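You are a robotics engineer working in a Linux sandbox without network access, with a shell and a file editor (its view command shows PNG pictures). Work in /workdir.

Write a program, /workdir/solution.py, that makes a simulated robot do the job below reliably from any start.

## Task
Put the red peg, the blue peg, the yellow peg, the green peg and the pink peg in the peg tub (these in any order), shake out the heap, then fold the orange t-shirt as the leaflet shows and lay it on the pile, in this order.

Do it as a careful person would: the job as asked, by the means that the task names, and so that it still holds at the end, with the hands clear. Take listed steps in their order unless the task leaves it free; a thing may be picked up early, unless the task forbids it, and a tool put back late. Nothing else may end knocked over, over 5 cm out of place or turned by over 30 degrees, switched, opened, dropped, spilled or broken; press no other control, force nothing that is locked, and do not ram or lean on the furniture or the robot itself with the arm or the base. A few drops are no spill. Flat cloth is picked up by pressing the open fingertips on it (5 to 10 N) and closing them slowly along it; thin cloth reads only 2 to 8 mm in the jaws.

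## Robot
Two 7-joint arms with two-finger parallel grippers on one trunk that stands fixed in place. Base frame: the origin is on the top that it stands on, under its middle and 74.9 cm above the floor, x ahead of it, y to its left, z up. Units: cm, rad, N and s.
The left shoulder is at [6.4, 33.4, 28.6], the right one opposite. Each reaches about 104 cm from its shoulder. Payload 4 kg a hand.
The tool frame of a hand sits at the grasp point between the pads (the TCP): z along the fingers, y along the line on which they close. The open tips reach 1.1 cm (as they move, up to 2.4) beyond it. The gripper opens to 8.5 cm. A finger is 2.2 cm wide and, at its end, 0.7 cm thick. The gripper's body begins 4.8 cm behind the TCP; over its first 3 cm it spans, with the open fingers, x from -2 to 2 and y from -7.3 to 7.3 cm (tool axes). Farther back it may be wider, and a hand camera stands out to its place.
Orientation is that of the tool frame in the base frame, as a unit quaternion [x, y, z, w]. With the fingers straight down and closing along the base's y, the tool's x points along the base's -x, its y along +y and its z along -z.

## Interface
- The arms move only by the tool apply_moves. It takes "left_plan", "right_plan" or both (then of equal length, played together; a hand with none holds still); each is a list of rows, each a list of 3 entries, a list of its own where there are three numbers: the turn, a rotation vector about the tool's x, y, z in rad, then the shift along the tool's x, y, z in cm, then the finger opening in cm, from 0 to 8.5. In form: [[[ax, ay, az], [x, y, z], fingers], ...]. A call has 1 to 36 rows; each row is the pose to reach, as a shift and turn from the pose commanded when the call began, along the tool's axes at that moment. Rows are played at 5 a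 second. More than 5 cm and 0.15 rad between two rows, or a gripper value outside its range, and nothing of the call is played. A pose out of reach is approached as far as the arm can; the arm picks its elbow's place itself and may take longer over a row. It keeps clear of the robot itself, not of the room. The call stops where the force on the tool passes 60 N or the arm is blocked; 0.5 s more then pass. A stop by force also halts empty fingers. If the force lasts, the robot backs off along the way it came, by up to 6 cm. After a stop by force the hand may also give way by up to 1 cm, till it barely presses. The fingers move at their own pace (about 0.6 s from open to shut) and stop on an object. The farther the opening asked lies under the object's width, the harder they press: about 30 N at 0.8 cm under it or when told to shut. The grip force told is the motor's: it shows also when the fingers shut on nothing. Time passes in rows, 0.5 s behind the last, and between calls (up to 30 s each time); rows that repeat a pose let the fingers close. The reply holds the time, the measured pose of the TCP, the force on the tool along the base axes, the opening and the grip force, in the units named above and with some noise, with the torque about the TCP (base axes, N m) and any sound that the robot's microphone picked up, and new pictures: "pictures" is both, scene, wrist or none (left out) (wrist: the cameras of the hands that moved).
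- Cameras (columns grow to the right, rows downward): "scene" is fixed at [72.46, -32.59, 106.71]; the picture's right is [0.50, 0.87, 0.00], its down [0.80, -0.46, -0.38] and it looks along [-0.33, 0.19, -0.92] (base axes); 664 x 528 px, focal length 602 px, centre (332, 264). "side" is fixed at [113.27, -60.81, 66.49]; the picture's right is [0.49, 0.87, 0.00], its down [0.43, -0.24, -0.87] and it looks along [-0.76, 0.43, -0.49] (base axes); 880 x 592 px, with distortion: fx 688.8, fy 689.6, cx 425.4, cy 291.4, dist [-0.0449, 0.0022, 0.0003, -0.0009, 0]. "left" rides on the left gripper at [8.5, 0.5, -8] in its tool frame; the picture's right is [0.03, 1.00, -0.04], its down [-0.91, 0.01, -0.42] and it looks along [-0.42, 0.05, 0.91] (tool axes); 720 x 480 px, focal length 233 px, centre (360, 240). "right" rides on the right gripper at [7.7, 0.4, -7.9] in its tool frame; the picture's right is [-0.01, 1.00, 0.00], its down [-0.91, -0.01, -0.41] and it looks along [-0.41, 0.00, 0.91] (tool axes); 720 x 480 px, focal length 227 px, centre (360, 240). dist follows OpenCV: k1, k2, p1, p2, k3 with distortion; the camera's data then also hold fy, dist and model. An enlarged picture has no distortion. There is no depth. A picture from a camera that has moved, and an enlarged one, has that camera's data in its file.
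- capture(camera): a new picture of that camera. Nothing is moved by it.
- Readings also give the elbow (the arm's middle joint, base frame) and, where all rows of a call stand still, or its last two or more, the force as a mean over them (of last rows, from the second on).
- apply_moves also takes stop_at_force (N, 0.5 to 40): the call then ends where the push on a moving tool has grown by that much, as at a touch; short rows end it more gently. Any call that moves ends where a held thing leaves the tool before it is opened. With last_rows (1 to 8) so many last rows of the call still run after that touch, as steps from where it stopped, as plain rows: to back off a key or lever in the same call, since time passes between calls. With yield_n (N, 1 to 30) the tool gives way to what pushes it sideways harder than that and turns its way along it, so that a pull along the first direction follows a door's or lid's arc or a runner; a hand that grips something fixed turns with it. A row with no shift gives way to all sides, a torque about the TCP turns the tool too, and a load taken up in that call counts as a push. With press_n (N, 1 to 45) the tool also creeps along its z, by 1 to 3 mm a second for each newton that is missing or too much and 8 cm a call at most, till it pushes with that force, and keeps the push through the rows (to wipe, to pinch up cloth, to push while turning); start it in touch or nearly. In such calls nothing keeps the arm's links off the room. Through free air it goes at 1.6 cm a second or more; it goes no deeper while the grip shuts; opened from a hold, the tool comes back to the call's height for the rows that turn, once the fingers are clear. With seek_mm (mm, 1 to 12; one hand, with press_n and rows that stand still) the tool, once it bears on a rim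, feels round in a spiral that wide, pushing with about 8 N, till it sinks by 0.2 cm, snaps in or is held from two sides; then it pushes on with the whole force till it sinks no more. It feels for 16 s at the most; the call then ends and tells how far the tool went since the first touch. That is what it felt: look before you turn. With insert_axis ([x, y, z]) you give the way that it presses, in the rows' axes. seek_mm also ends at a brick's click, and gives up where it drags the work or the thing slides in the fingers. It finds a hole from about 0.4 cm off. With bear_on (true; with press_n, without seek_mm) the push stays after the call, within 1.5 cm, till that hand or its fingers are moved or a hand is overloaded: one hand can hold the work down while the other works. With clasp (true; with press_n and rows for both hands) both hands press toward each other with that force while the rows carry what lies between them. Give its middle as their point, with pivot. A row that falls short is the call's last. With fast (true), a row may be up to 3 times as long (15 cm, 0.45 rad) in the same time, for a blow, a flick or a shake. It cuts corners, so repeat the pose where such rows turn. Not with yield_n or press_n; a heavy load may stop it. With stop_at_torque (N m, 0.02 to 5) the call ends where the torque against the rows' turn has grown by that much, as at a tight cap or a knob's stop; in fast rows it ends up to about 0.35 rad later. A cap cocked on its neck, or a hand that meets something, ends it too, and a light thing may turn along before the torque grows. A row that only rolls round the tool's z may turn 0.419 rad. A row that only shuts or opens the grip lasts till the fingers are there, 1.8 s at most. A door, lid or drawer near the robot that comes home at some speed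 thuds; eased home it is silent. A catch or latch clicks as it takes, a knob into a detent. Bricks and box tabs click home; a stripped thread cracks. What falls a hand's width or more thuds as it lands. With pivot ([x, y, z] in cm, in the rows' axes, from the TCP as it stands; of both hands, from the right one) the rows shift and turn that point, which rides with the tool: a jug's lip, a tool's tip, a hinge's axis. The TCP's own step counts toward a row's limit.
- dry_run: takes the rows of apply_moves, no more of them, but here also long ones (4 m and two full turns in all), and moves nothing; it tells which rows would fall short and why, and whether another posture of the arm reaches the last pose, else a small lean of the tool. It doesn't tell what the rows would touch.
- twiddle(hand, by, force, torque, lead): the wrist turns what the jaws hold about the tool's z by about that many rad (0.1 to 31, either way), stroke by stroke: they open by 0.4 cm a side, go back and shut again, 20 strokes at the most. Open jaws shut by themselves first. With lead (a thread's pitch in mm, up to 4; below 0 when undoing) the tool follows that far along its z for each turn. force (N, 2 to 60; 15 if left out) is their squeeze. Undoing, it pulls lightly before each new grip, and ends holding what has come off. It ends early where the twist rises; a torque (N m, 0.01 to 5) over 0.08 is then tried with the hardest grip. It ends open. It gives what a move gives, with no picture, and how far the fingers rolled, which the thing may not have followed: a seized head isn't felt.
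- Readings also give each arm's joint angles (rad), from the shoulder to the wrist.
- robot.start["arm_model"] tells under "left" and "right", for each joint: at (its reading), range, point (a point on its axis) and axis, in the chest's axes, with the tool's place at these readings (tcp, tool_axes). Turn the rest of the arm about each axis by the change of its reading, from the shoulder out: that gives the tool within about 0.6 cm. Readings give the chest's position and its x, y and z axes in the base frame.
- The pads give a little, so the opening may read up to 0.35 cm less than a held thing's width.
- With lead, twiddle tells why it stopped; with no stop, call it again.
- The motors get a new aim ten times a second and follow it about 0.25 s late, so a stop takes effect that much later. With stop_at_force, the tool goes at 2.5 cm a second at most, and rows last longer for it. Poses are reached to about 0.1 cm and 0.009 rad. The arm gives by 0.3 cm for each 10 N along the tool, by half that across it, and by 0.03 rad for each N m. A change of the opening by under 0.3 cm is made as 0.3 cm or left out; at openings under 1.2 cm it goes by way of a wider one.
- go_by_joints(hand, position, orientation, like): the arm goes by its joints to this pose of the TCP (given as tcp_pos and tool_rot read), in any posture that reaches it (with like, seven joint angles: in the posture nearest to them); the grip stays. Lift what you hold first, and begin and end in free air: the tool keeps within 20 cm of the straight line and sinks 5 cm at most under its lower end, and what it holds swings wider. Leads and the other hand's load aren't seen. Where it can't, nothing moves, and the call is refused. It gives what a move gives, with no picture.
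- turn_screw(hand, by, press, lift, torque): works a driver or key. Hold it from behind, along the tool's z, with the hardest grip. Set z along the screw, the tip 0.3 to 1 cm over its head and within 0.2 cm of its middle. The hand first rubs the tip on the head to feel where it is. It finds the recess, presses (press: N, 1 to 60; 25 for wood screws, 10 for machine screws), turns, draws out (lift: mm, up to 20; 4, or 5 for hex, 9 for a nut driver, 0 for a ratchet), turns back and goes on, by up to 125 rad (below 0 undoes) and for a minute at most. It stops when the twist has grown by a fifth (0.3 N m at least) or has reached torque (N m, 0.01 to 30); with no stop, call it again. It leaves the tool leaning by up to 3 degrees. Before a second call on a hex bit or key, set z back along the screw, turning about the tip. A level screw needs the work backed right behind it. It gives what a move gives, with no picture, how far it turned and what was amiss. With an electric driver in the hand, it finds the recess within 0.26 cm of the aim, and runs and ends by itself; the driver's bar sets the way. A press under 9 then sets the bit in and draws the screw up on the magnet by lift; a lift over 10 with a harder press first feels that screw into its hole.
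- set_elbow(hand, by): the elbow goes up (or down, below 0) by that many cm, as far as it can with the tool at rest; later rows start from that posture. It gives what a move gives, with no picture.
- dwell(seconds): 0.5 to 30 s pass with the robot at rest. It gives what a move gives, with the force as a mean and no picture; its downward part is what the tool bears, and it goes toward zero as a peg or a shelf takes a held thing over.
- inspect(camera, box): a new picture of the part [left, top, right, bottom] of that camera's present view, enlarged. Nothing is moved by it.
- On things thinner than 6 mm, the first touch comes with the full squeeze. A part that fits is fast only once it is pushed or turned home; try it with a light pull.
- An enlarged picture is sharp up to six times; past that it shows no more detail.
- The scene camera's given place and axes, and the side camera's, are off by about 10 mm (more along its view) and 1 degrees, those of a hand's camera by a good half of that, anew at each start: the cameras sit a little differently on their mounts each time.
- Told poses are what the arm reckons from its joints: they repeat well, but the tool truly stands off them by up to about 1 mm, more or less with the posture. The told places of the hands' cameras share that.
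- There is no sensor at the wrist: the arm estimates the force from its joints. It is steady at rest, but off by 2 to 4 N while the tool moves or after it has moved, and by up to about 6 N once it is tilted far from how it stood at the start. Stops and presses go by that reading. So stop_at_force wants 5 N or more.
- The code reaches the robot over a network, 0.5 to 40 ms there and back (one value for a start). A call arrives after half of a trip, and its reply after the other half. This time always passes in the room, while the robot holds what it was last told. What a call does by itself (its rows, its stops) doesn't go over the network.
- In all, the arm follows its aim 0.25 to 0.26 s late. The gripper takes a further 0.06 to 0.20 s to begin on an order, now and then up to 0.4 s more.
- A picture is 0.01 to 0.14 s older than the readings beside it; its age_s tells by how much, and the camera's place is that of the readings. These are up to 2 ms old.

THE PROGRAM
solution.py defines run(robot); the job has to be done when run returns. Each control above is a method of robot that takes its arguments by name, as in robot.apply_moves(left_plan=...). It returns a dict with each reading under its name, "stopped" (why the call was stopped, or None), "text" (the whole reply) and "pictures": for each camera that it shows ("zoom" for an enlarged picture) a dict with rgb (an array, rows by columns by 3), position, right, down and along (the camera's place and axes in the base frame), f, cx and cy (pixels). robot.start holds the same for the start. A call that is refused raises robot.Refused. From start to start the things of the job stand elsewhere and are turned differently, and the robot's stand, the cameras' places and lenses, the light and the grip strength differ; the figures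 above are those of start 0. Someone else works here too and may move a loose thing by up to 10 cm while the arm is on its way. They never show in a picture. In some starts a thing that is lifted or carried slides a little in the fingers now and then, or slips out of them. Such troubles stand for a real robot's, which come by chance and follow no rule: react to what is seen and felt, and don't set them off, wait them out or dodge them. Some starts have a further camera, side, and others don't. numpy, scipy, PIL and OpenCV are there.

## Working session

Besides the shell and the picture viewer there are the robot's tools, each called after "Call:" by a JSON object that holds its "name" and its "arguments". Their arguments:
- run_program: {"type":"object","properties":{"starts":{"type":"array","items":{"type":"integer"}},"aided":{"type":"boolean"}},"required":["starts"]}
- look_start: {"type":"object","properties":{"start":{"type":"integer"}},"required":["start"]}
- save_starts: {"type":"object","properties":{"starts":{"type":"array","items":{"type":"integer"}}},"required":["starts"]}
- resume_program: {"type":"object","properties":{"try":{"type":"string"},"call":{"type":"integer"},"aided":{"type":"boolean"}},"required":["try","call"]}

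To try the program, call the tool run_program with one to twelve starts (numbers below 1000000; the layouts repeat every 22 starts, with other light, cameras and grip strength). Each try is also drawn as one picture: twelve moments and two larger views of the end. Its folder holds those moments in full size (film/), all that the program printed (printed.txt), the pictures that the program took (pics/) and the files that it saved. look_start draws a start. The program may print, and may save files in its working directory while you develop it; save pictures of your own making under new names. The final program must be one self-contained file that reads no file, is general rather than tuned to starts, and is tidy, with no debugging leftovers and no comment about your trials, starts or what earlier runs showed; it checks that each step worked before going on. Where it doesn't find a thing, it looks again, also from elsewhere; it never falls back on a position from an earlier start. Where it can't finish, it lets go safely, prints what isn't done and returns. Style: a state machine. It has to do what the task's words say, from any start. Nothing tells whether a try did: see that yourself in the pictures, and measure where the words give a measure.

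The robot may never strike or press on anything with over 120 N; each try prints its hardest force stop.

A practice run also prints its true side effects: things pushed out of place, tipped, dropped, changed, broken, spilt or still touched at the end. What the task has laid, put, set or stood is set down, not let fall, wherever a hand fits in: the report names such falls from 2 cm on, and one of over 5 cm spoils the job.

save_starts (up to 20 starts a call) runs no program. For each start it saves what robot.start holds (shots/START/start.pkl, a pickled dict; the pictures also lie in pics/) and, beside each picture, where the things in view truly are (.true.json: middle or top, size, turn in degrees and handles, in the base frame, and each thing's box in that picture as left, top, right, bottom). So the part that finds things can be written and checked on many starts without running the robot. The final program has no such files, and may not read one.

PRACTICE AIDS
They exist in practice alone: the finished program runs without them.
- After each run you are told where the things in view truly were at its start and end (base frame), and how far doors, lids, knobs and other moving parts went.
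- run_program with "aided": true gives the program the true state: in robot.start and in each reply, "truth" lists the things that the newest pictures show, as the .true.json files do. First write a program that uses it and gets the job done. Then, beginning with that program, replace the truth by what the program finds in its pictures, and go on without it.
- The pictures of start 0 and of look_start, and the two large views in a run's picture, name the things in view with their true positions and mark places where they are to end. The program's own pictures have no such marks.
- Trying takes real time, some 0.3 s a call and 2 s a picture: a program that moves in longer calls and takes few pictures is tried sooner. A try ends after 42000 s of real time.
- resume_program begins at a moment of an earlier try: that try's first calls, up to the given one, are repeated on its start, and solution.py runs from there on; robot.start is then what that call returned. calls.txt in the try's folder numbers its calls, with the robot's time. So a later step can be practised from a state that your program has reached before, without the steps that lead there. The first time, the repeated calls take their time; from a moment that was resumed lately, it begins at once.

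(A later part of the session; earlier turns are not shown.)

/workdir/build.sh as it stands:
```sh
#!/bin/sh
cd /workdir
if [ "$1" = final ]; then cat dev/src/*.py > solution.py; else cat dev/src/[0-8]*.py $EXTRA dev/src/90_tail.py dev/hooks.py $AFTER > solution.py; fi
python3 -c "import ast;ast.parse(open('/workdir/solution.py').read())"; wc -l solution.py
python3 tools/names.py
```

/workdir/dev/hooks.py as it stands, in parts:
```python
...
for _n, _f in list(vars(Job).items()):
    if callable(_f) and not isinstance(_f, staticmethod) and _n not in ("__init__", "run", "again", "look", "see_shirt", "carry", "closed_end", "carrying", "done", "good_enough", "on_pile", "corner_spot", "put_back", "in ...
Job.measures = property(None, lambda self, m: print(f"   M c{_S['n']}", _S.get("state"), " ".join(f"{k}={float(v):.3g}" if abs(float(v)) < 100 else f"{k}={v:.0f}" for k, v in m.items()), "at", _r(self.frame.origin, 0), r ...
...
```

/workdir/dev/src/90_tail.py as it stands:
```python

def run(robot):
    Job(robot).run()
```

```bash
cd /workdir && cat dev/src/00_head.py dev/src/50_job.py
```

```text
"""Put the pegs in their tub, shake out the orange t-shirt, fold it and lay it on the pile.

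Lengths are in cm and angles in rad, in the robot's base frame. Job, at the end of the
file, is the state machine; Arms plans and plays its moves; Room and Shirt hold what the
pictures show.
"""
import itertools
import math
from contextlib import contextmanager
from dataclasses import dataclass, replace
from functools import partial

import cv2
import numpy as np
from scipy import ndimage
from scipy.optimize import least_squares
from scipy.spatial import cKDTree
from scipy.spatial.transform import Rotation

HANDS = ("left", "right")
SIDE = {"left": 1, "right": -1}
OTHER = {"left": "right", "right": "left"}
UP = np.array([0.0, 0.0, 1.0])
deg = math.radians


class Trouble(Exception):
    """A step did not go as planned."""


def norm(v):
    return np.linalg.norm(v, axis=-1)


def unit(v):
    v = np.asarray(v, float)
    return v / np.maximum(norm(v), 1e-9)[..., None]


def along(angle):
    return np.stack([np.cos(angle), np.sin(angle)], -1)


def angle_of(v):
    v = np.asarray(v, float)
    return np.arctan2(v[..., 1], v[..., 0])


def across(v):
    """The level direction a quarter turn to the left of v."""
    v = np.asarray(v, float)
    return np.stack([-v[..., 1], v[..., 0]], -1)


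def wrap(angle, period=2 * math.pi):
    return (angle + period / 2) % period - period / 2


def over(value, limit=0.0):
    return np.maximum(value - limit, 0.0)


def xyz(xy, z):
    xy = np.asarray(xy, float)[..., :2]
    return np.concatenate([xy, np.broadcast_to(z, xy.shape[:-1])[..., None]], -1)


@dataclass
class Frame:
    """A place on the table with a direction; local points are (ahead, to the left)."""
    origin: np.ndarray
    angle: float

    @property
    def ahead(self):
        return along(self.angle)

    @property
    def left(self):
        return across(self.ahead)

    def world(self, local):
        return self.origin + np.asarray(local, float) @ np.array([self.ahead, self.left])

    def local(self, world):
        return (np.asarray(world, float) - self.origin) @ np.array([self.ahead, self.left]).T

    def near(self, other, distance=1.5, turn=deg(5)):
        return norm(self.origin - other.origin) < distance and abs(wrap(self.angle - other.angle)) < turn

    def corners(self, size):
        return self.world(np.array([[1, 1], [1, -1], [-1, -1], [-1, 1]]) * np.asarray(size) / 2)


# ---------------------------------------------------------------- the job

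# How far ahead in its frame, and how high, the hands are while hanging cloth is laid down.
LAY_BY_HEM = ((42.5, 46), (42.5, 38), (39.5, 32), (6.5, 2.2), (1.5, 1.0))
LAY_BY_SHOULDERS = ((0, 44), (0, 36), (3, 30), (32, 2.2), (37, 1.0))
LAY_ON_PILE = ((14.6, 25), (14.6, 21), (10.1, 17.7), (-4.7, 4.2), (-7.7, 1.2), (-12.7, 1.2))
LAY_BY_DIAGONAL = ((27, 34), (27, 24), (4, 2.5), (0, 1.5))
LAY_BY_ONE_END = ((40, 52), (40, 44), (3, 5), (0, 2))
TUB_SLOTS = ((-3.4, 0.0), (3.4, 0.0), (0.0, 0.0), (-1.7, 1.0), (1.7, 1.0))


class Job:
    """The state machine. Each state is a method that does one step, checks it and returns the next state."""

    def __init__(self, robot):
        self.room = Room()
        self.arms = Arms(robot, self.room)
        self.eyes = Eyes(self.arms)
        self.cloth = Cloth(self.arms, self.room)
        self.pile = Tray(self.arms, "pile", "pile", PILE_BOARD, PILE, PILE_TOP)
        self.board = Tray(self.arms, "board", "tub", PEG_BOARD, TUB, TUB_TOP)
        self.undone = ["put the pegs in the tub", "shake out the heap", "fold the t-shirt", "lay it neatly on the pile"]
        self.fallback = self.survey
        self.visits = {}
        self.views = []
        self.stowed, self.peg_places = 0, []
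        self.pegs = self.peg = self.peg_in_hand = None
        self.shirt = self.laid = self.frame = self.layout = self.cover = self.after_pile = None
        self.widest = 0.0
        self.stands_tried = []

    def run(self):
        state = self.survey
        while state:
            try:
                state = state()
            except Trouble as trouble:
                print(f"{state.__name__}: {trouble}")
                remedies = ((self.recover, 16), (self.give_up, 1), (self.stop, 3))
                state = next((remedy for remedy, most in remedies if self.again(remedy.__name__, most)), None)
        if self.undone:
            print("Not done: " + "; ".join(self.undone))

    def again(self, what, most):
        """Count an attempt at something; false once there have been more than `most`."""
        self.visits[what] = self.visits.get(what, 0) + 1
        return self.visits[what] <= most

    def done(self, *steps):
        self.undone = [step for step in self.undone if step not in steps]

    # ---- getting out of trouble

    def recover(self):
        self.clear_hands()
        return self.fallback

    def give_up(self):
        self.fallback, self.after_pile = self.stop, self.return_board
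        self.clear_hands()
        return self.return_pile

    def stop(self):
        self.fallback = self.stop
        self.clear_hands()

    def clear_hands(self):
        """Set down whatever is held, open the fingers and take both hands to their rests."""
        arms, room = self.arms, self.room
        full = [hand for hand in HANDS if arms.grip[hand] < 2 and arms.opening(hand) > arms.grip[hand] + 0.08
                and arms.tip(hand)[2] > room.highest(arms.tip(hand), 1.0) + 2.5]
        if full and self.again("set down", 2):
            tips = np.array([arms.tip(hand) for hand in full])
            shifts = room.grid.xy[::2, ::2].reshape(-1, 2) - tips[:, :2].mean(0)
            cost = norm(shifts) + sum(5 * strain(hand, tip + xyz(shifts, 0.0))
                                      + 9 * over(10.0, room.grid.at(np.minimum(room.clear, room.inland), tip[:2] + shifts))
                                      for hand, tip in zip(full, tips))
            places = tips[:, :2] + shifts[np.argmin(cost)]
            arms.go({hand: [Way(xyz(place, z), arms.grip[hand]) for z in (max(tips[:, 2].max(), room.table + 8), room.table + 7)]
                     for hand, place in zip(full, places)})
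            arms.nudge({hand: (room.surface(place) + 0.6 - arms.tip(hand)[2]) * UP for hand, place in zip(full, places)},
                       pace=(0.5, 0.1), stop_at_force=7)
        self.visits["set down"] = 0
        arms.nudge({hand: 0.3 * UP for hand in HANDS}, grip=2.8)
        if self.again("go to rest", 3):
            if any(norm(arms.tip(hand) - REST[hand]) > 2 for hand in HANDS) and self.visits["go to rest"] != 2:
                arms.part()
            arms.travel({}, 16.0)
        else:
            for hand in sorted(HANDS, key=lambda h: SIDE[h] * arms.tip(h)[1]):
                arms.unwind(hand, [*REST[hand], azimuth(hand, REST[hand]), 0, 0])
        self.visits["go to rest"] = 0

    # ---- looking

    def look(self, points, height, anew):
        """A view of places on the table from about that far above them; if `anew`, rather by the other camera."""
        arms, eyes, points = self.arms, self.eyes, xyz(points, self.room.table)
        way = Way((points.min(0) + points.max(0)) / 2 + height * UP, 4.0, sees=points)
        hand = min(HANDS, key=lambda h: arms.cost({h: [way]}) + 0.005 * norm(arms.tip(h) - way.at)
                   + 100 * eyes.glare[h] + 9 * (anew and h == eyes.last_used))
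        arms.travel({hand: way}, 16.0)
        return eyes.take(hand)

    def see_tray(self, tray, find):
        """Look for a board where it should stand, then where it came from, till it shows in the middle of a view."""
        expected = aimed = found = tray.frame
        for height in (36.0, 44.0, 40.0, 52.0, 44.0):
            view = self.look(aimed.corners(np.add(tray.size, 10)), height, not found)
            found = find(view, self.room, aimed)
            if not found:
                aimed = tray.came_from if aimed is expected and tray.came_from else expected
                continue
            tray.stands_at(Frame(found.origin, aimed.angle + wrap(found.angle - aimed.angle, math.pi)))
            if norm(found.origin - aimed.origin) < 6:
                return view
            aimed = tray.frame
        raise Trouble(f"the {tray.board} is not to be seen")

    def survey(self):
        arms = self.arms
        if not self.again("survey", 3):
            return self.stop
        arms.rise(41.0)
        self.views, shift = [], 7.0 * (self.visits["survey"] - 1)
        self.visits["study pile"] = self.visits["look for pegs"] = 0
        for k, (x, y, z, heading, tilt) in enumerate(((48, 25, 48, 0, 40), (40, 22, 46, 90, 22), (44, 24, 35, -50, 14))):
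            poses = {hand: [x + shift, SIDE[hand] * (y + shift), z, SIDE[hand] * deg(heading),
                            *(deg(tilt) * along(SIDE[hand] * deg(heading)))] for hand in HANDS}
            if k == 0:
                for hand in sorted(HANDS, key=lambda h: SIDE[h] * arms.tip(h)[1]):
                    arms.unwind(hand, poses[hand])
            else:
                arms.play({hand: [np.array([*pose, 4.0])] for hand, pose in poses.items()}, BRISK, hold=1)
            self.views += [self.eyes.take(hand) for hand in HANDS]
        self.eyes.balance(self.views)
        self.eyes.calibrate(self.views)
        return self.touch_table if self.room.survey(self.views) else self.survey

    def touch_table(self):
        """Feel for the table's height at a bare place."""
        arms, room = self.arms, self.room
        bare = room.grid.depth(room.bare & (room.clear > 0))
        places = xyz(room.grid.xy[bare > 5], 0.0)
        costs = {hand: strain(hand, places) + 0.03 * norm(places[:, :2] - room.heap) + 0.3 * over(11.0, bare[bare > 5])
                 for hand in HANDS}
        ways = {hand: Way(places[np.argmin(costs[hand])] + 2.5 * UP, 0.0, 0.0, deg(90), tilt=0.0) for hand in HANDS}
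        hand = min(HANDS, key=lambda h: arms.cost({h: [ways[h]]}))
        arms.travel({hand: ways[hand]}, 16.0)
        if not arms.nudge({hand: -5.5 * UP}, pace=(0.25, 0.1), stop_at_force=6):
            raise Trouble("the table was not felt")
        room.table = arms.tip(hand)[2] + 0.13
        arms.nudge({hand: 4 * UP})
        return self.choose_peg

    # ---- pegs

    def choose_peg(self):
        """See which pegs are still outside the tub and pick the next one."""
        room = self.room
        self.fallback = self.choose_peg
        if not self.again("look for pegs", 5):
            return self.survey if self.again("search for pegs", 1) else self.study_pile
        doubts = self.visits["look for pegs"] - 1
        view = self.look(room.board.corners((36, 30)) + 8 * min(doubts, 1) * along(2.0 * doubts), 38.0 + 4 * doubts, doubts > 0)
        tub = find_tub(view, room)
        room.tub = tub or room.tub
        board = find_board(view, room, room.board)
        room.board = board if board and board.near(room.board, 12.0, deg(45)) else room.board
        room.update()
        self.pegs, all_in = find_pegs(view, room, Grid(room.board, (76, 66), 0.2)), self.stowed >= len(PEG_COLOURS)
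        left = [peg for peg in self.pegs if self.tries(peg) < (6 if peg.whole and not all_in else 2)
                and (not all_in or peg.whole and norm(peg.frame.origin - room.board.origin) < 30)]
        if tub and all_in and not left:
            self.done("put the pegs in the tub")
            return self.study_pile
        if not (tub and left):
            return self.choose_peg
        self.peg = min(left, key=lambda p: self.tries(p) + 1.5 * (not p.whole) + norm(p.frame.origin - tub.origin) / 50)
        self.peg_places.append(self.peg.frame.origin)
        self.visits["look for pegs"] *= not self.peg.whole
        return self.take_peg if self.again("peg", 22) else self.stop

    def tries(self, peg):
        """How often a hand has gone for a peg at that place."""
        return sum(norm(place - peg.frame.origin) < 3 for place in self.peg_places)

    def take_peg(self):
        """Look at the peg from close above till the hand is well placed, and pick it up."""
        arms, peg = self.arms, self.peg
        others = [other for other in self.pegs if other is not peg]

        def way(height):
            shift, opening, level = peg_grip(peg, others, self.room)
            return Way(xyz(peg.frame.world((shift, 0)), level + height), opening, peg.frame.angle + math.pi / 2,
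                       deg(10), deg(42 if self.tries(self.peg) < 3 else 56), deg(16))

        stowing = self.in_tub(TUB_FLOOR + 0.5)
        hand = min(HANDS, key=lambda h: arms.cost({h: [way(9.0), way(0.5)]}) + arms.cost({h: [stowing]})
                   + 4 * self.visits.get((peg.colour, h), 0) + 40 * self.eyes.glare[h])
        self.again((peg.colour, hand), 0)
        for _ in range(3):
            arms.travel({hand: way(9.0)}, 14.0, {hand: [way(0.5)]})
            aimed, seen = peg, find_pegs(self.eyes.take(hand), self.room, Grid(peg.frame, (30, 30), 0.1))
            peg = min(seen, key=lambda p: norm(p.frame.origin - aimed.frame.origin), default=None)
            if not peg or norm(peg.frame.origin - aimed.frame.origin) > (12 if peg.colour == aimed.colour else 2.5):
                return self.choose_peg
            off = np.abs(aimed.frame.local(peg.frame.origin))
            if off[1] < 0.8 and off[0] < 0.8 + abs(PEG_LENGTH - peg.length) / 2:
                peg = peg if peg.length > PEG_LENGTH - 0.8 else aimed
                break
        arms.go({hand: [way(3.0)]}, {hand: [way(0.5)]})
        touched = arms.go({hand: [way(0.5)]}, pace=GENTLE, stop_at_force=8)
        arms.nudge({hand: (0.3 if touched else -0.1) * UP}, grip=0.6)
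        if not 0.8 < arms.opening(hand) < 2.6:
            arms.nudge({hand: [0.3 * UP, 0.3 * UP, 8 * UP]}, grip=4.0)
            return self.choose_peg
        pose = arms.pose(hand)
        self.peg_in_hand = (peg.frame.origin - pose[:2]) @ along(pose[3]), pose[4:6] @ along(pose[3])
        arms.go({hand: [replace(way(8.0), grip=0.6)]})
        return self.stow_peg

    def in_tub(self, height, offset=0.0, pitch=0.0):
        """The way of a hand that holds a peg over the next free slot of the tub."""
        room, slot = self.room, TUB_SLOTS[min(self.stowed, 4)][0]
        return Way(xyz(room.tub.world((slot, 0)) - offset, room.table + height), 0.6, room.tub.angle,
                   pitch=pitch, tilt=0.0, cant=deg(16))

    def stow_peg(self):
        """Lower the peg, as level as it lay, into the next free slot of the tub."""
        arms, room = self.arms, self.room
        hand = min(HANDS, key=arms.grip.get)
        layer, (ahead, pitch) = TUB_SLOTS[min(self.stowed, 4)][1], self.peg_in_hand
        kept = float(np.clip(pitch, -deg(28), deg(28)))
        way = partial(self.in_tub, pitch=kept)
        for _ in range(3):
            arms.travel({hand: way(12.0)}, 9.0, {hand: [way(TUB_FLOOR + 1)]})
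            tub = find_tub(self.eyes.take(hand), room)
            if not (tub and 1.5 < norm(tub.origin - room.tub.origin) < 12):
                break
            room.tub = tub
            room.update()
        if arms.opening(hand) < 0.8:
            raise Trouble("the peg left the fingers")
        offset = ahead * along(arms.pose(hand)[3])
        lowest = way(TUB_FLOOR + 0.5 + max(layer, PEG_LENGTH / 2 * math.sin(abs(pitch - kept))), offset)
        arms.go({hand: [way(TUB_TOP + 1.5, offset)]}, {hand: [lowest]})
        arms.go({hand: [lowest]}, pace=(0.4, 0.1), stop_at_force=7)
        arms.nudge({hand: 0.1 * UP}, grip=2.7)
        arms.go({hand: [replace(way(8.0, offset), grip=2.7)]})
        self.stowed += 1
        self.visits["look for pegs"] = 0
        return self.choose_peg
```

```bash
cd /workdir && cat dev/src/30_shirt.py; cat tools/layreg.py; cat tools/pick.py; cat tools/pk.py
```

```text
# ---------------------------------------------------------------- the shirt

# The flat shirt in its own frame: from the middle of the hem toward the collar, and to the left.
HEM, ARMPIT, LOWER_CUFF, CUFF, SHOULDER_TIP, NECK = (
    np.array(p) for p in ((0, 15.6), (25.3, 15.6), (24.2, 18.3), (33.3, 23.0), (37.8, 15.4), (41.8, 5.4)))
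MIRROR = np.array([1.0, -1.0])
HALF_OUTLINE = np.array([HEM, ARMPIT, LOWER_CUFF, CUFF, SHOULDER_TIP, (39.8, 9.0), NECK, (40.3, 2.0)])
OUTLINE = np.concatenate([HALF_OUTLINE, HALF_OUTLINE[::-1] * MIRROR])
BODY = np.array([HEM, SHOULDER_TIP, SHOULDER_TIP * MIRROR, HEM * MIRROR])
DIAGONAL = 51.0


def walk(polygon, step):
    """Points at even steps round a polygon, and the way inward from each."""
    closed = np.r_[polygon, polygon[:1]]
    gone = np.r_[0, np.cumsum(norm(np.diff(closed, axis=0)))]
    points = np.stack([np.interp(np.arange(0, gone[-1], step), gone, c) for c in closed.T], -1)
    forward = unit(np.roll(points, -1, 0) - np.roll(points, 1, 0))
    return points, across(forward) * np.sign((across(points) * forward).sum())


RIM, RIM_INWARD = walk(OUTLINE, 1.0)
RIM_HEM = RIM[:, 0] < 0.1
RIM_STITCHED = RIM_HEM | (np.abs(RIM[:, 1]) > LOWER_CUFF[1]) & (RIM[:, 0] < CUFF[0])


@dataclass
class Spot:
    """A place to pinch the cloth, and the way into the cloth from there."""
    at: np.ndarray
    inward: np.ndarray
    opening: float = 4.2
    slack: float = deg(90)
    thickness: float = 0.0      # how high the pressed cloth holds the fingers
    scoop: float = 0.0          # how far the hand leans for the outer finger to get under a thick edge
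    least: float = 0.0          # how thick the pinch has to be to hold all layers

    @property
    def bite(self):
        """Where the fingers meet."""
        return self.at + 0.3 * self.opening * self.inward


class Shirt:
    """The shirt as it lies in one view."""

    def __init__(self, view, room, grid, height=0.5):
        self.grid = grid
        self.tones = view.sample(xyz(grid.xy, room.table + height))
        allowed = room.grid.at((room.heights <= FULL_PILE_TOP) & (room.inland > -0.5), grid.xy)
        if room.leaflet:
            allowed &= ~grid.box(room.leaflet, np.subtract(LEAFLET, 3))
        eye, above = view.position[:2], view.position[2] - room.table
        maybe_floor = room.grid.at(room.inland < 0.5, eye + (grid.xy - eye) * above / (above - height))
        orange = grid.opened(orange_cells(grid, redness(self.tones) * allowed * (1 - 0.21 * maybe_floor)), 0.3)
        parts = grid.blobs(grid.closed(orange, 0.5), 60)
        self.found = bool(parts)
        if self.found:
            redder, bluer, lighter = cv2.split(self.tones - np.nanmedian(self.tones[parts[0]], 0))
            yellow = (redder < -0.15) & (bluer < -0.12) & (lighter > 0.2) & (self.tones[..., 1] < -0.18)
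            self.sun = yellow & allowed & grid.closed(parts[0], 4.0)
            self.mask = ndimage.binary_fill_holes(grid.blobs(grid.closed(parts[0] | self.sun, 0.5), 60)[0])
            self.points, self.face_up = grid.xy[self.mask], grid.area(self.sun) > 3
            self.centre, self.area = self.points.mean(0), grid.area(self.mask)
            edge = cv2.findContours(self.mask.astype(np.uint8), cv2.RETR_EXTERNAL, cv2.CHAIN_APPROX_NONE)[0][0]
            self.outline = grid.place(edge[:, 0, ::-1])

    def stitching(self, points, inward):
        """How clearly a line of stitches runs beside the outline at each of its points, from 0 to 1."""
        depths, beside = np.arange(0.5, 2.5, 0.1), np.arange(-1.5, 1.6, 0.25)
        patch = points[:, None, None] + depths[:, None, None] * inward[:, None, None] + beside[:, None] * across(inward)[:, None, None]
        light = ndimage.uniform_filter1d(np.nan_to_num(self.grid.at(self.tones[..., 2], patch)).mean(2), 3, 0, mode="wrap")
        groove = np.minimum(light[:, :-8], light[:, 8:]) - light[:, 4:-4]
        return np.clip((groove.max(1) - 0.025) / 0.035, 0, 1) * (np.ptp(light, axis=1) < 0.22)

    def match(self):
        """The frame in which the flat shirt's rim follows the most of this outline, and how well at each point."""
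        points, inward = walk(ndimage.gaussian_filter1d(self.outline, 3, 0, mode="wrap"), 1.0)
        stitched, grid = self.stitching(points, inward), Grid(Frame(self.centre, 0.0), (90, 90), 0.5)
        nearest = cKDTree(points).query(grid.xy)[1]
        angle = (angle_of(inward[::3])[:, None] - angle_of(RIM_INWARD)).ravel()

        def turned(local):
            return local[..., :1] * along(angle)[:, None] + local[..., 1:] * across(along(angle))[:, None]

        origin = np.repeat(points[::3], len(RIM), 0) - turned(np.tile(RIM, (len(points[::3]), 1))[:, None])[:, 0]
        for spread, count in ((1.5, 300), (1.2, 100), (1.0, 30), (0.9, 10), (0.9, 1)):
            arm = turned(RIM)
            near = grid.at(nearest, origin[:, None] + arm)
            gap = points[near] - origin[:, None] - arm
            follows = np.exp(-0.5 * (norm(gap) / spread) ** 2) * over((inward[near] * turned(RIM_INWARD)).sum(-1)) ** 4
            astray = norm(origin + 21 * along(angle) - self.centre)
            score = (follows * np.where(RIM_STITCHED, 0.5 + 1.5 * stitched[near], 1 - 0.6 * stitched[near])).sum(1) - astray
            best = np.argsort(-score)[:count]
            normal, weight = inward[near[best]], follows[best]
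            slopes = np.dstack([normal, (across(arm[best]) * normal).sum(-1)])
            step = np.linalg.solve(np.einsum("hn,hni,hnj->hij", weight, slopes, slopes) + np.eye(3),
                                   np.einsum("hn,hni->hi", weight * (gap[best] * normal).sum(-1), slopes)[..., None])[..., 0]
            origin, angle = origin[best] + step[:, :2], angle[best] + step[:, 2]
        return Frame(origin[0], float(angle[0])), weight[0]

    def spot(self, point, inset=1.6):
        """A pinch a little way in from a point of the outline."""
        inward = unit(self.points[norm(self.points - point) < 5].mean(0) - point)
        return Spot(point + inset * inward, inward)

    def farthest(self, point):
        return self.outline[np.argmax(norm(self.outline - point))]

    def nearest(self, point):
        return self.outline[np.argmin(norm(self.outline - point))]

    def collar(self, frame):
        """The two tips of the collar, in the shirt's frame."""
        local = frame.local(self.outline)
        return np.array([local[np.argmax(local[:, 0] - 0.05 * (local[:, 1] - side * NECK[1]) ** 2)] for side in (1, -1)])

    def sleeves(self, frame):
        """How far the shorter sleeve stands out from the body."""
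        local = frame.local(self.outline)
        left = local[local[:, 0] > LOWER_CUFF[0], 1]
        return min(left.max(initial=0.0), -left.min(initial=0.0)) - ARMPIT[1]

    def covers(self, frame, ahead, left):
        """The share of a stretch of a frame that lies under the cloth."""
        return self.grid.at(self.mask, frame.world(list(itertools.product(range(*ahead), range(*left))))).mean()

    def outermost(self, direction):
        return self.outline[np.argmax(self.outline @ direction)]

    def corners(self, frame, angle):
        """The outermost points at that angle to the left and to the right of a frame's direction."""
        return np.array([self.outermost(along(frame.angle + side * angle)) for side in (1, -1)])

    def edge(self, start, direction):
        """Where the cloth ends on the way from a point within it."""
        ray = start + np.arange(0, 40, 0.1)[:, None] * direction
        return ray[np.argmin(self.grid.at(self.mask, ray))]

    def rear_corner(self, frame, side):
        """The point of the edge behind a frame that lies a finger's width in from its left (1) or right (-1) end."""
        rear = frame.local(self.edge(frame.origin, -frame.ahead))[0]
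        half = side * frame.local(self.edge(frame.world((rear + 3.5, 0)), side * frame.left))[1]
        return self.edge(frame.world((rear + 3.5, side * np.clip(half - 1.7, 5.8, 7.6))), -frame.ahead)

    def rectangle(self, angle):
        """The rectangle that follows the straight parts of the outline, pointing about that way, and its size."""
        frame = Frame(self.centre, angle + wrap(self.grid.rectangle(self.mask)[0].angle - angle, math.pi / 2))
        for _ in range(2):
            spans = np.linspace(-0.33, 0.33, 9)[:, None] * np.ptp(frame.local(self.outline), axis=0)
            left, right = (frame.local([self.edge(frame.world((v, 0)), s * frame.left) for v in spans[:, 0]]) for s in (1, -1))
            top, bottom = (frame.local([self.edge(frame.world((0, u)), s * frame.ahead) for u in spans[:, 1]]) for s in (1, -1))
            high, low = np.array([top[:, 0].max(), left[:, 1].mean()]), np.array([bottom[:, 0].mean(), right[:, 1].mean()])
            frame = Frame(frame.world((high + low) / 2), frame.angle + np.polyfit(*(left + right).T, 1)[0])
        return frame, high - low

    def sticks_out(self, frame, size):
        """How far the cloth stands out beyond a rectangle."""
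        return (np.abs(frame.local(self.outline)) - size / 2).max()


class Places:
    """Many frames on the table, so that the costs of all can be worked out at once."""

    def __init__(self, origin, angle):
        self.origin, self.angle = np.reshape(origin, (-1, 2)), np.ravel(angle)
        self.ahead = along(self.angle)

    @classmethod
    def roomy(cls, room, outline):
        """The frames within reach in which cloth of this outline has the most room."""
        xy = room.grid.xy[::2, ::2][((room.clear > 0) & (room.inland > 0))[::2, ::2]]
        xy = xy[(xy[:, 0] > 0) & (norm(xy) < 96)]
        every = cls(np.repeat(xy, 36, 0), np.tile(np.radians(np.arange(0, 360, 10)), len(xy)))
        cost = every.crowding(room, outline) + sum(every.one_hand(point) for point in outline[::len(outline) // 4])
        best = np.argsort(cost)[:4000]
        return cls(every.origin[best], every.angle[best])

    def at(self, local, height=0.0):
        return xyz(self.origin + local[0] * self.ahead + local[1] * across(self.ahead), height)

    def crowding(self, room, outline, borne=None):
        """The cost of too little room for an outline, of which the table has to bear all but the cuffs, or just its middle."""
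        borne = np.array(borne or (np.inf, 19.0 if outline is OUTLINE else np.inf))
        things = 0.2 * over(3.0, room.clear) ** 2 + 2.0 * over(1.5, room.clear) + 0.03 * over(7.0, room.clear) + 0.4 * room.floor
        edge = 0.2 * over(2.5, room.inland) ** 2 + 0.03 * over(7.0, room.inland)
        rim = walk(outline, 5.0)[0]
        return sum(room.grid.at(things, self.at(p)) + room.grid.at(edge, self.at(np.clip(p, -borne, borne)))
                   for p in [*rim, *(rim[::3] + rim.mean(0)) / 2, rim.mean(0)])

    def gap(self, size, points):
        """How far a rectangle in each frame stays from all of these points."""
        offsets = np.reshape(points, (-1, 1, 2)) - self.origin
        local = np.stack([(offsets * axis).sum(-1) for axis in (self.ahead, across(self.ahead))], -1)
        return norm(over(np.abs(local), np.divide(size, 2))).min(0, initial=99.0)

    def one_hand(self, *points):
        return np.min([sum(strain(hand, self.at(p)) for p in points) for hand in HANDS], 0)

    def two_hands(self, local, side, height=0.0):
        """The strain with the left hand at a local point, mirrored if `side` is -1, and the right one opposite."""
        return pair_strain(self.at((local[0], side * local[1]), height), self.at((local[0], -side * local[1]), height))

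    def frame(self, k):
        return Frame(self.origin[k], float(self.angle[k]))

    def best(self, cost):
        return float(np.min(cost)), self.frame(np.argmin(cost))

    def few(self, cost, count):
        """The best frames that differ from each other, with their costs."""
        cost = np.array(cost, float)
        for _ in range(count):
            least, frame = self.best(cost)
            yield least, frame
            cost[norm(self.origin - frame.origin) / 7 + np.abs(wrap(self.angle - frame.angle)) / deg(28) < 1] += 1000

import sys,math,re; sys.path.insert(0,'/workdir/tools')
from pk import *
X=[]
for run in map(int,sys.argv[1:]):
  for s in sorted(int(d.split('start')[1]) for d in glob.glob(f'/workdir/runs/{run:03d}_start*')):
    txt=open(f'/workdir/runs/{run:03d}_start{s}/log.txt').read().split('\n')
    before=None; L={int(m[1]):l for l in txt if (m:=re.match(r'   c(\d+) ',l))}
    M={int(m[1]):{k:float(v) for k,v in re.findall(r'(\w+)=(\S+)',l)} for l in txt if (m:=re.match(r'   M c(\d+) check_pile',l))}
    for f in files(run,s):
        d=pickle.load(open(f,'rb')); n=int(f[-7:-4])
        if not d['zoom']: continue
        if d['state']=='lay_on_pile':
            d=load(f); sh=S.Shirt(view(d),room(d),S.Grid(S.Frame(np.mean(d['mem']['job']['laid'],0),0.0),(50,50),0.125),0.8); fr,size=sh.rectangle(un(d['mem']['job']['frame']).angle); before=(fr,size,n)
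        if d['state']=='check_pile' and before and n in M:
            p=un(d['mem']['room']['pile']); R=[]; fr,size,n0=before; m=M[n]; before=None
            for k in range(n0,n):
                h=[(eval(q[2]),float(q[3]),eval(q[4]),float(q[5]),eval(q[6])) for q in re.finditer(r'([LR])\[([^\]]+)\] h(\S+) l\[([^\]]+)\] o(\S+) F\[([^\]]+)\]',L.get(k,''))]
                if len(h)==2 and max(h[0][3],h[1][3])<2.5: R.append(h)
            hi=[i for i,h in enumerate(R) if h[0][0][2]>20]
            if not hi or m['edges']>6: continue
            a,t,b=R[hi[0]-1],R[hi[-1]],R[-1]
            A=fr.local([x[0][:2] for x in a]); A=A[np.argsort(A[:,1])]; B=p.local([x[0][:2] for x in b]); o=np.argsort(B[:,1]); B=B[o]
            slant=math.degrees(math.atan2(A[1,0]-A[0,0],A[1,1]-A[0,1])); tn=math.radians(m['turn'])
            row=dict(free=m['du']+11.5*tn, closed=m['du']-11.5*tn, vfree=m['dv']+m['length']/2-11.45, vclosed=m['dv']-m['length']/2+11.45, wid=m['width']-size[1],
                     slant=slant, off=A[:,1].mean(), come=p.local(fr.origin)[1], rot=math.degrees(S.wrap(p.angle+math.pi-fr.angle)), do=b[o[1]][3]-b[o[0]][3], roll=float(np.mean([np.dot(x[2],p.left) for x in b])), roll0=-float(np.mean([np.dot(x[2],fr.left) for x in a])), pitch=float(np.mean([np.dot(x[2],p.ahead) for x in b])), dz=t[o[1]][0][2]-t[o[0]][0][2], len=size[0], bite=A[:,0].mean()+size[0]/2, w=size[1])
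            X.append(list(row.values()))
            if os.environ.get('V'): print(f"{run}:{s}"," ".join(f"{k} {v:.1f}" for k,v in row.items()))
X=np.array(X); K=list(row); C=np.corrcoef(X.T); print(len(X))
print("       "," ".join(f"{k:>6}" for k in K))
for nm,r in (("mean",X.mean(0)),("sd",X.std(0)),*zip(K[:5],C)): print(f"{nm:7}"," ".join(f"{v:6.2f}" for v in r))
np.save('/tmp/layreg.npy',X)
"""tools/pick.py RUN start:call ... -> larger top views"""
import sys; sys.path.insert(0,'/workdir/tools')
from pk import *
run=int(sys.argv[1]); ims=[]; C=float(os.environ.get('C',0.125)); Z=float(os.environ.get('Z',56))
for a in sys.argv[2:]:
    p=list(map(int,a.split(':'))); r,s,c=([run]+p)[-3:]
    d=load(f"/workdir/runs/{r:03d}_start{s}/p{c:03d}.pkl"); t=d['truth'].get('orange t-shirt')
    im,px=ortho(d,t['centre'] if t else np.mean(d['mem']['job']['laid'],0),(Z,Z),C,t['centre'][2] if t else 0.3)
    label(im,f"{a} {d['state']} "+(f"open {t['lies_open']} top {t['top_z']-d['mem']['room']['table']:.1f}" if t else '')); ims.append(im)
sheet(ims,'/workdir/view/a.png',int(os.environ.get('N',4)))
"""helpers to load saved pictures of runs"""
import sys, glob, pickle, types, os
import numpy as np, cv2
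def lib():
    src = "".join(open(f).read() for f in sorted(glob.glob("/workdir/dev/src/*.py")))
    open("/tmp/lib_src.py", "w").write(src)
    m = types.ModuleType("sol"); sys.modules["sol"] = m
    exec(compile(src, "/tmp/lib_src.py", "exec"), m.__dict__)
    return m
S = lib()
def load(f):
    d = pickle.load(open(f, "rb"))
    d["pic"]["rgb"] = cv2.imdecode(d["pic"]["rgb"], 1)[..., ::-1].copy(); d["file"] = f
    return d
def files(run, s): return sorted(glob.glob(f"/workdir/runs/{run:03d}_start{s}/p[0-9]*.pkl"))
def un(v): return S.Frame(v[1], v[2]) if isinstance(v, tuple) and len(v) == 3 and isinstance(v[0], str) and v[0] == "F" else v
def room(d):
    r = S.Room(); m = d["mem"]
    for k, v in m["room"].items(): setattr(r, k, un(v))
    n = r.grid.shape[0] * r.grid.shape[1]
    r.top = np.unpackbits(m["top"])[:n].reshape(r.grid.shape) > 0; r.bare = np.unpackbits(m["bare"])[:n].reshape(r.grid.shape) > 0
    r.update(); return r
def view(d):
    if d["zoom"] and "raw" not in d:
        p = view(load(d["file"][:-7] + f"{int(d['file'][-7:-4]) - 1:03d}.pkl")); z = S.View(d["pic"], d["hand"]).corrected(d["mem"]["error"])
        return z.balanced_like(p, S.xyz(S.Frame(np.mean(d["mem"]["job"]["laid"], 0), 0.0).corners((40, 40)), d["mem"]["room"]["table"]))
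    return S.View(d["pic"], d["hand"]).balanced(d["mem"]["tint"][d["hand"]]).corrected(d["mem"]["error"])
def ortho(d, centre, size, cell, z, v=None):
    """top view: +x up, +y left"""
    v = v or view(d); g = S.Grid(S.Frame(np.array(centre[:2], float), np.pi), size, cell)
    im = cv2.remap(v.rgb, v.pixels(S.xyz(g.xy, z)), None, cv2.INTER_AREA if False else cv2.INTER_LINEAR)
    px = lambda p: tuple(int(round(c)) for c in g.index(np.array(p[:2], float))[::-1])
    return im, px
def sheet(ims, path, cols=4):
    h = max(i.shape[0] for i in ims); w = max(i.shape[1] for i in ims); rows = -(-len(ims) // cols)
    o = np.zeros((rows * h, min(cols, len(ims)) * w, 3), np.uint8)
    for k, i in enumerate(ims):
        if i.ndim == 2: i = np.dstack([i] * 3)
        o[k // cols * h:k // cols * h + i.shape[0], k % cols * w:k % cols * w + i.shape[1]] = i
    cv2.imwrite(path, o[..., ::-1]); print(path, o.shape)
def label(im, t, at=(4, 14), c=(255, 255, 255)):
    cv2.putText(im, t, at, 0, 0.5, (0, 0, 0), 3); cv2.putText(im, t, at, 0, 0.5, c, 1)
def marks(im, px, d):
    t = d["truth"].get("orange t-shirt")
    if t:
        for k, c in enumerate(t["own_corners"]): cv2.circle(im, px(c), 4, (0, 0, 255) if k < 2 else (0, 160, 0), 1); label(im, "HhCc"[k], px(c))
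        cv2.circle(im, px(t["neck"]), 4, (0, 0, 0), 1); label(im, "N", px(t["neck"]))
def shirt(d):
    v = view(d); r = room(d)
    c = (v.position + v.axes[2] * (r.table - v.position[2]) / v.axes[2][2])[:2]
    t = d["truth"].get("orange t-shirt"); c = np.mean(d["mem"]["job"]["laid"], 0)
    return S.Shirt(v, r, S.Grid(S.Frame(np.array(c[:2], float), 0.0), (76, 76), 0.125))
def zooms(run, s): return [d for d in map(load, files(run, s)) if d["zoom"]]
```

```bash
cd /workdir && sed -i 's/"in_tub", "see_tray")/"in_tub", "see_tray", "tries")/' dev/hooks.py && AFTER="dev/cap3.py" ./build.sh && cp -r dev/src bak/src36 && ls dev && cat dev/cap3.py && grep -H 'M c.* check_p' runs/03[567]_*/log.txt | sed 's/runs.//; s/.log.txt://; s/ at \[.*//' | grep check_pile
```

```text
2337 solution.py
undefined spot pt 657
aid1.py
base0.py
cap.py
cap2.py
cap3.py
e1.py
e10.py
e11.py
e12.py
e13.py
e14.py
e15.py
e16.py
e17.py
e18.py
e2.py
e3.py
e4.py
e5.py
e6.py
e7.py
e8.py
e8b.py
e9.py
hang.py
hooks.py
rooms
src
style.py
upto_pegs.py


# ======== development cap
_logged2 = Arms.call
def _capped(self, control, **kw):
    if _S["t"] > 1000: raise RuntimeError("CAP")
    return _logged2(self, control, **kw)
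Arms.call = _capped
035_start66   M c237 check_pile collar=0.357 length=22.7 width=19.1 dv=-0.0659 du=-0.605 turn=-5.24 edges=1.7 out=0.877 fill=0.927
035_start67   M c312 check_pile collar=0.144 length=23.2 width=18.5 dv=-0.727 du=-0.627 turn=0.405 edges=0.959 out=0.375 fill=0.932
035_start68   M c249 check_pile collar=0.32 length=23.3 width=19.3 dv=-0.399 du=0.269 turn=1.34 edges=0.838 out=0.482 fill=0.921
035_start69   M c245 check_pile collar=0.082 length=23.1 width=20.5 dv=-0.806 du=-1.41 turn=-3.59 edges=2.89 out=0.751 fill=0.912
035_start70   M c270 check_pile collar=0.976 length=23 width=19.2 dv=-0.307 du=-1.12 turn=-3.94 edges=2.03 out=0.456 fill=0.949
035_start71   M c246 check_pile collar=1.01 length=23.3 width=19.9 dv=-0.95 du=0.464 turn=7.33 edges=2.36 out=1.56 fill=0.914
035_start72   M c245 check_pile collar=1.92 length=22.9 width=20.2 dv=-0.885 du=-2.31 turn=-5.65 edges=4.05 out=0.492 fill=0.928
035_start72   M c383 check_pile collar=0.419 length=23.6 width=19.5 dv=-0.623 du=0.434 turn=-2.75 edges=1.45 out=0.994 fill=0.924
035_start80   M c244 check_pile collar=1.03 length=21.8 width=18.3 dv=-1.53 du=1.1 turn=3.07 edges=2.58 out=0.503 fill=0.95
035_start85   M c282 check_pile collar=0.395 length=23.4 width=18.2 dv=-0.235 du=0.339 turn=2.45 edges=1.21 out=0.495 fill=0.937
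035_start86   M c266 check_pile collar=1.19 length=22.5 width=17 dv=-1.06 du=-0.532 turn=-1.5 edges=1.79 out=0.341 fill=0.949
035_start87   M c267 check_pile collar=0.637 length=21.6 width=16.8 dv=-1.76 du=0.495 turn=2.11 edges=2.72 out=0.332 fill=0.942
035_start87   M c438 check_pile collar=0.609 length=23.3 width=18.2 dv=-0.725 du=0.264 turn=2.7 edges=1.35 out=0.297 fill=0.941
036_start73   M c233 check_pile collar=0.685 length=22.6 width=18.1 dv=0.529 du=0.245 turn=0.497 edges=0.764 out=0.664 fill=0.949
036_start74   M c215 check_pile collar=1.57 length=23.1 width=11.1 dv=-1.7 du=-1.06 turn=-0.825 edges=5.15 out=5.23 fill=1.45
036_start74   M c362 check_pile collar=0.992 length=23.5 width=18.4 dv=0.114 du=0.544 turn=1.46 edges=1.11 out=1.24 fill=0.959
036_start75   M c251 check_pile collar=1.01 length=22.9 width=18.5 dv=-0.595 du=-0.396 turn=-2.36 edges=1.07 out=0.994 fill=0.938
036_start77   M c293 check_pile collar=1.85 length=22.9 width=20 dv=0.0526 du=0.768 turn=6.8 edges=2.6 out=1.66 fill=0.936
036_start78   M c212 check_pile collar=0.898 length=22.9 width=19.8 dv=0.426 du=0.795 turn=1.22 edges=1.5 out=0.605 fill=0.944
036_start81   M c218 check_pile collar=0.0525 length=23.2 width=17.5 dv=0.0405 du=-0.157 turn=1.78 edges=1.21 out=0.318 fill=0.943
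036_start84   M c222 check_pile collar=0.0598 length=23 width=19.5 dv=0.121 du=0.511 turn=-0.6 edges=0.92 out=0.314 fill=0.928
036_start89   M c225 check_pile collar=0.392 length=20.3 width=18.2 dv=-0.578 du=-0.503 turn=-3.42 edges=2.43 out=1.14 fill=0.936
037_start102   M c315 check_pile collar=1.28 length=21.3 width=18.1 dv=-1.25 du=-0.251 turn=0.48 edges=2.13 out=0.388 fill=0.946
037_start103   M c295 check_pile collar=1.87 length=22.9 width=19.1 dv=-0.225 du=0.933 turn=5.17 edges=2.01 out=1.68 fill=0.937
037_start105   M c255 check_pile collar=0.868 length=22.4 width=17.6 dv=-0.708 du=-0.0636 turn=2.1 edges=1.29 out=0.395 fill=0.929
037_start107   M c352 check_pile collar=2.19 length=23.3 width=19.8 dv=-0.354 du=-0.643 turn=-0.295 edges=1.16 out=0.354 fill=0.938
037_start108   M c447 check_pile collar=0.983 length=22.2 width=17.7 dv=-0.469 du=-0.32 turn=4.75 edges=1.85 out=1.62 fill=0.944
037_start109   M c211 check_pile collar=0.639 length=23.1 width=18.8 dv=-0.165 du=0.241 turn=0.518 edges=0.407 out=0.358 fill=0.938
037_start111   M c236 check_pile collar=0.349 length=22.7 width=16.3 dv=0.591 du=0.148 turn=1.52 edges=1.76 out=0.772 fill=0.951
037_start111   M c392 check_pile collar=1.04 length=21.8 width=16.6 dv=0.559 du=0.363 turn=4.2 edges=2.34 out=1.68 fill=0.957
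037_start88   M c224 check_pile collar=2 length=22.5 width=19.1 dv=-0.497 du=0.248 turn=-0.821 edges=0.852 out=0.802 fill=0.928
037_start96   M c224 check_pile collar=2.57 length=22.7 width=20.6 dv=0.0324 du=0.376 turn=3.93 edges=1.96 out=1.41 fill=0.922
037_start96   M c239 check_pile collar=2.43 length=22.9 width=20.4 dv=0.173 du=0.306 turn=4.89 edges=1.99 out=1.48 fill=0.924
037_start96   M c256 check_pile collar=2.09 length=23.5 width=20.2 dv=0.412 du=0.446 turn=6.52 edges=2.35 out=1.8 fill=0.916
037_start96   M c273 check_pile collar=2.33 length=23.5 width=20.2 dv=0.44 du=0.396 turn=6.4 edges=2.31 out=1.77 fill=0.916
037_start96   M c290 check_pile collar=2.07 length=23.5 width=20.1 dv=0.47 du=0.515 turn=7.59 edges=2.56 out=2.03 fill=0.922
037_start98   M c281 check_pile collar=1.73 length=22.9 width=20.3 dv=-0.799 du=1.1 turn=7.7 edges=3.25 out=1.23 fill=0.932
037_start98   M c433 check_pile collar=0.293 length=23.4 width=20 dv=-1.48 du=1.33 turn=10.4 edges=3.84 out=1.21 fill=0.929
037_start98   M c448 check_pile collar=0.3 length=23.5 width=20 dv=-1.49 du=1.28 turn=10.4 edges=3.78 out=1.02 fill=0.93
037_start98   M c463 check_pile collar=0.658 length=23.6 width=19.9 dv=-1.48 du=1.27 turn=10.5 edges=3.77 out=0.843 fill=0.936
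037_start98   M c478 check_pile collar=0.527 length=23.6 width=19.9 dv=-1.43 du=1.27 turn=10.2 edges=3.7 out=1.01 fill=0.934
```

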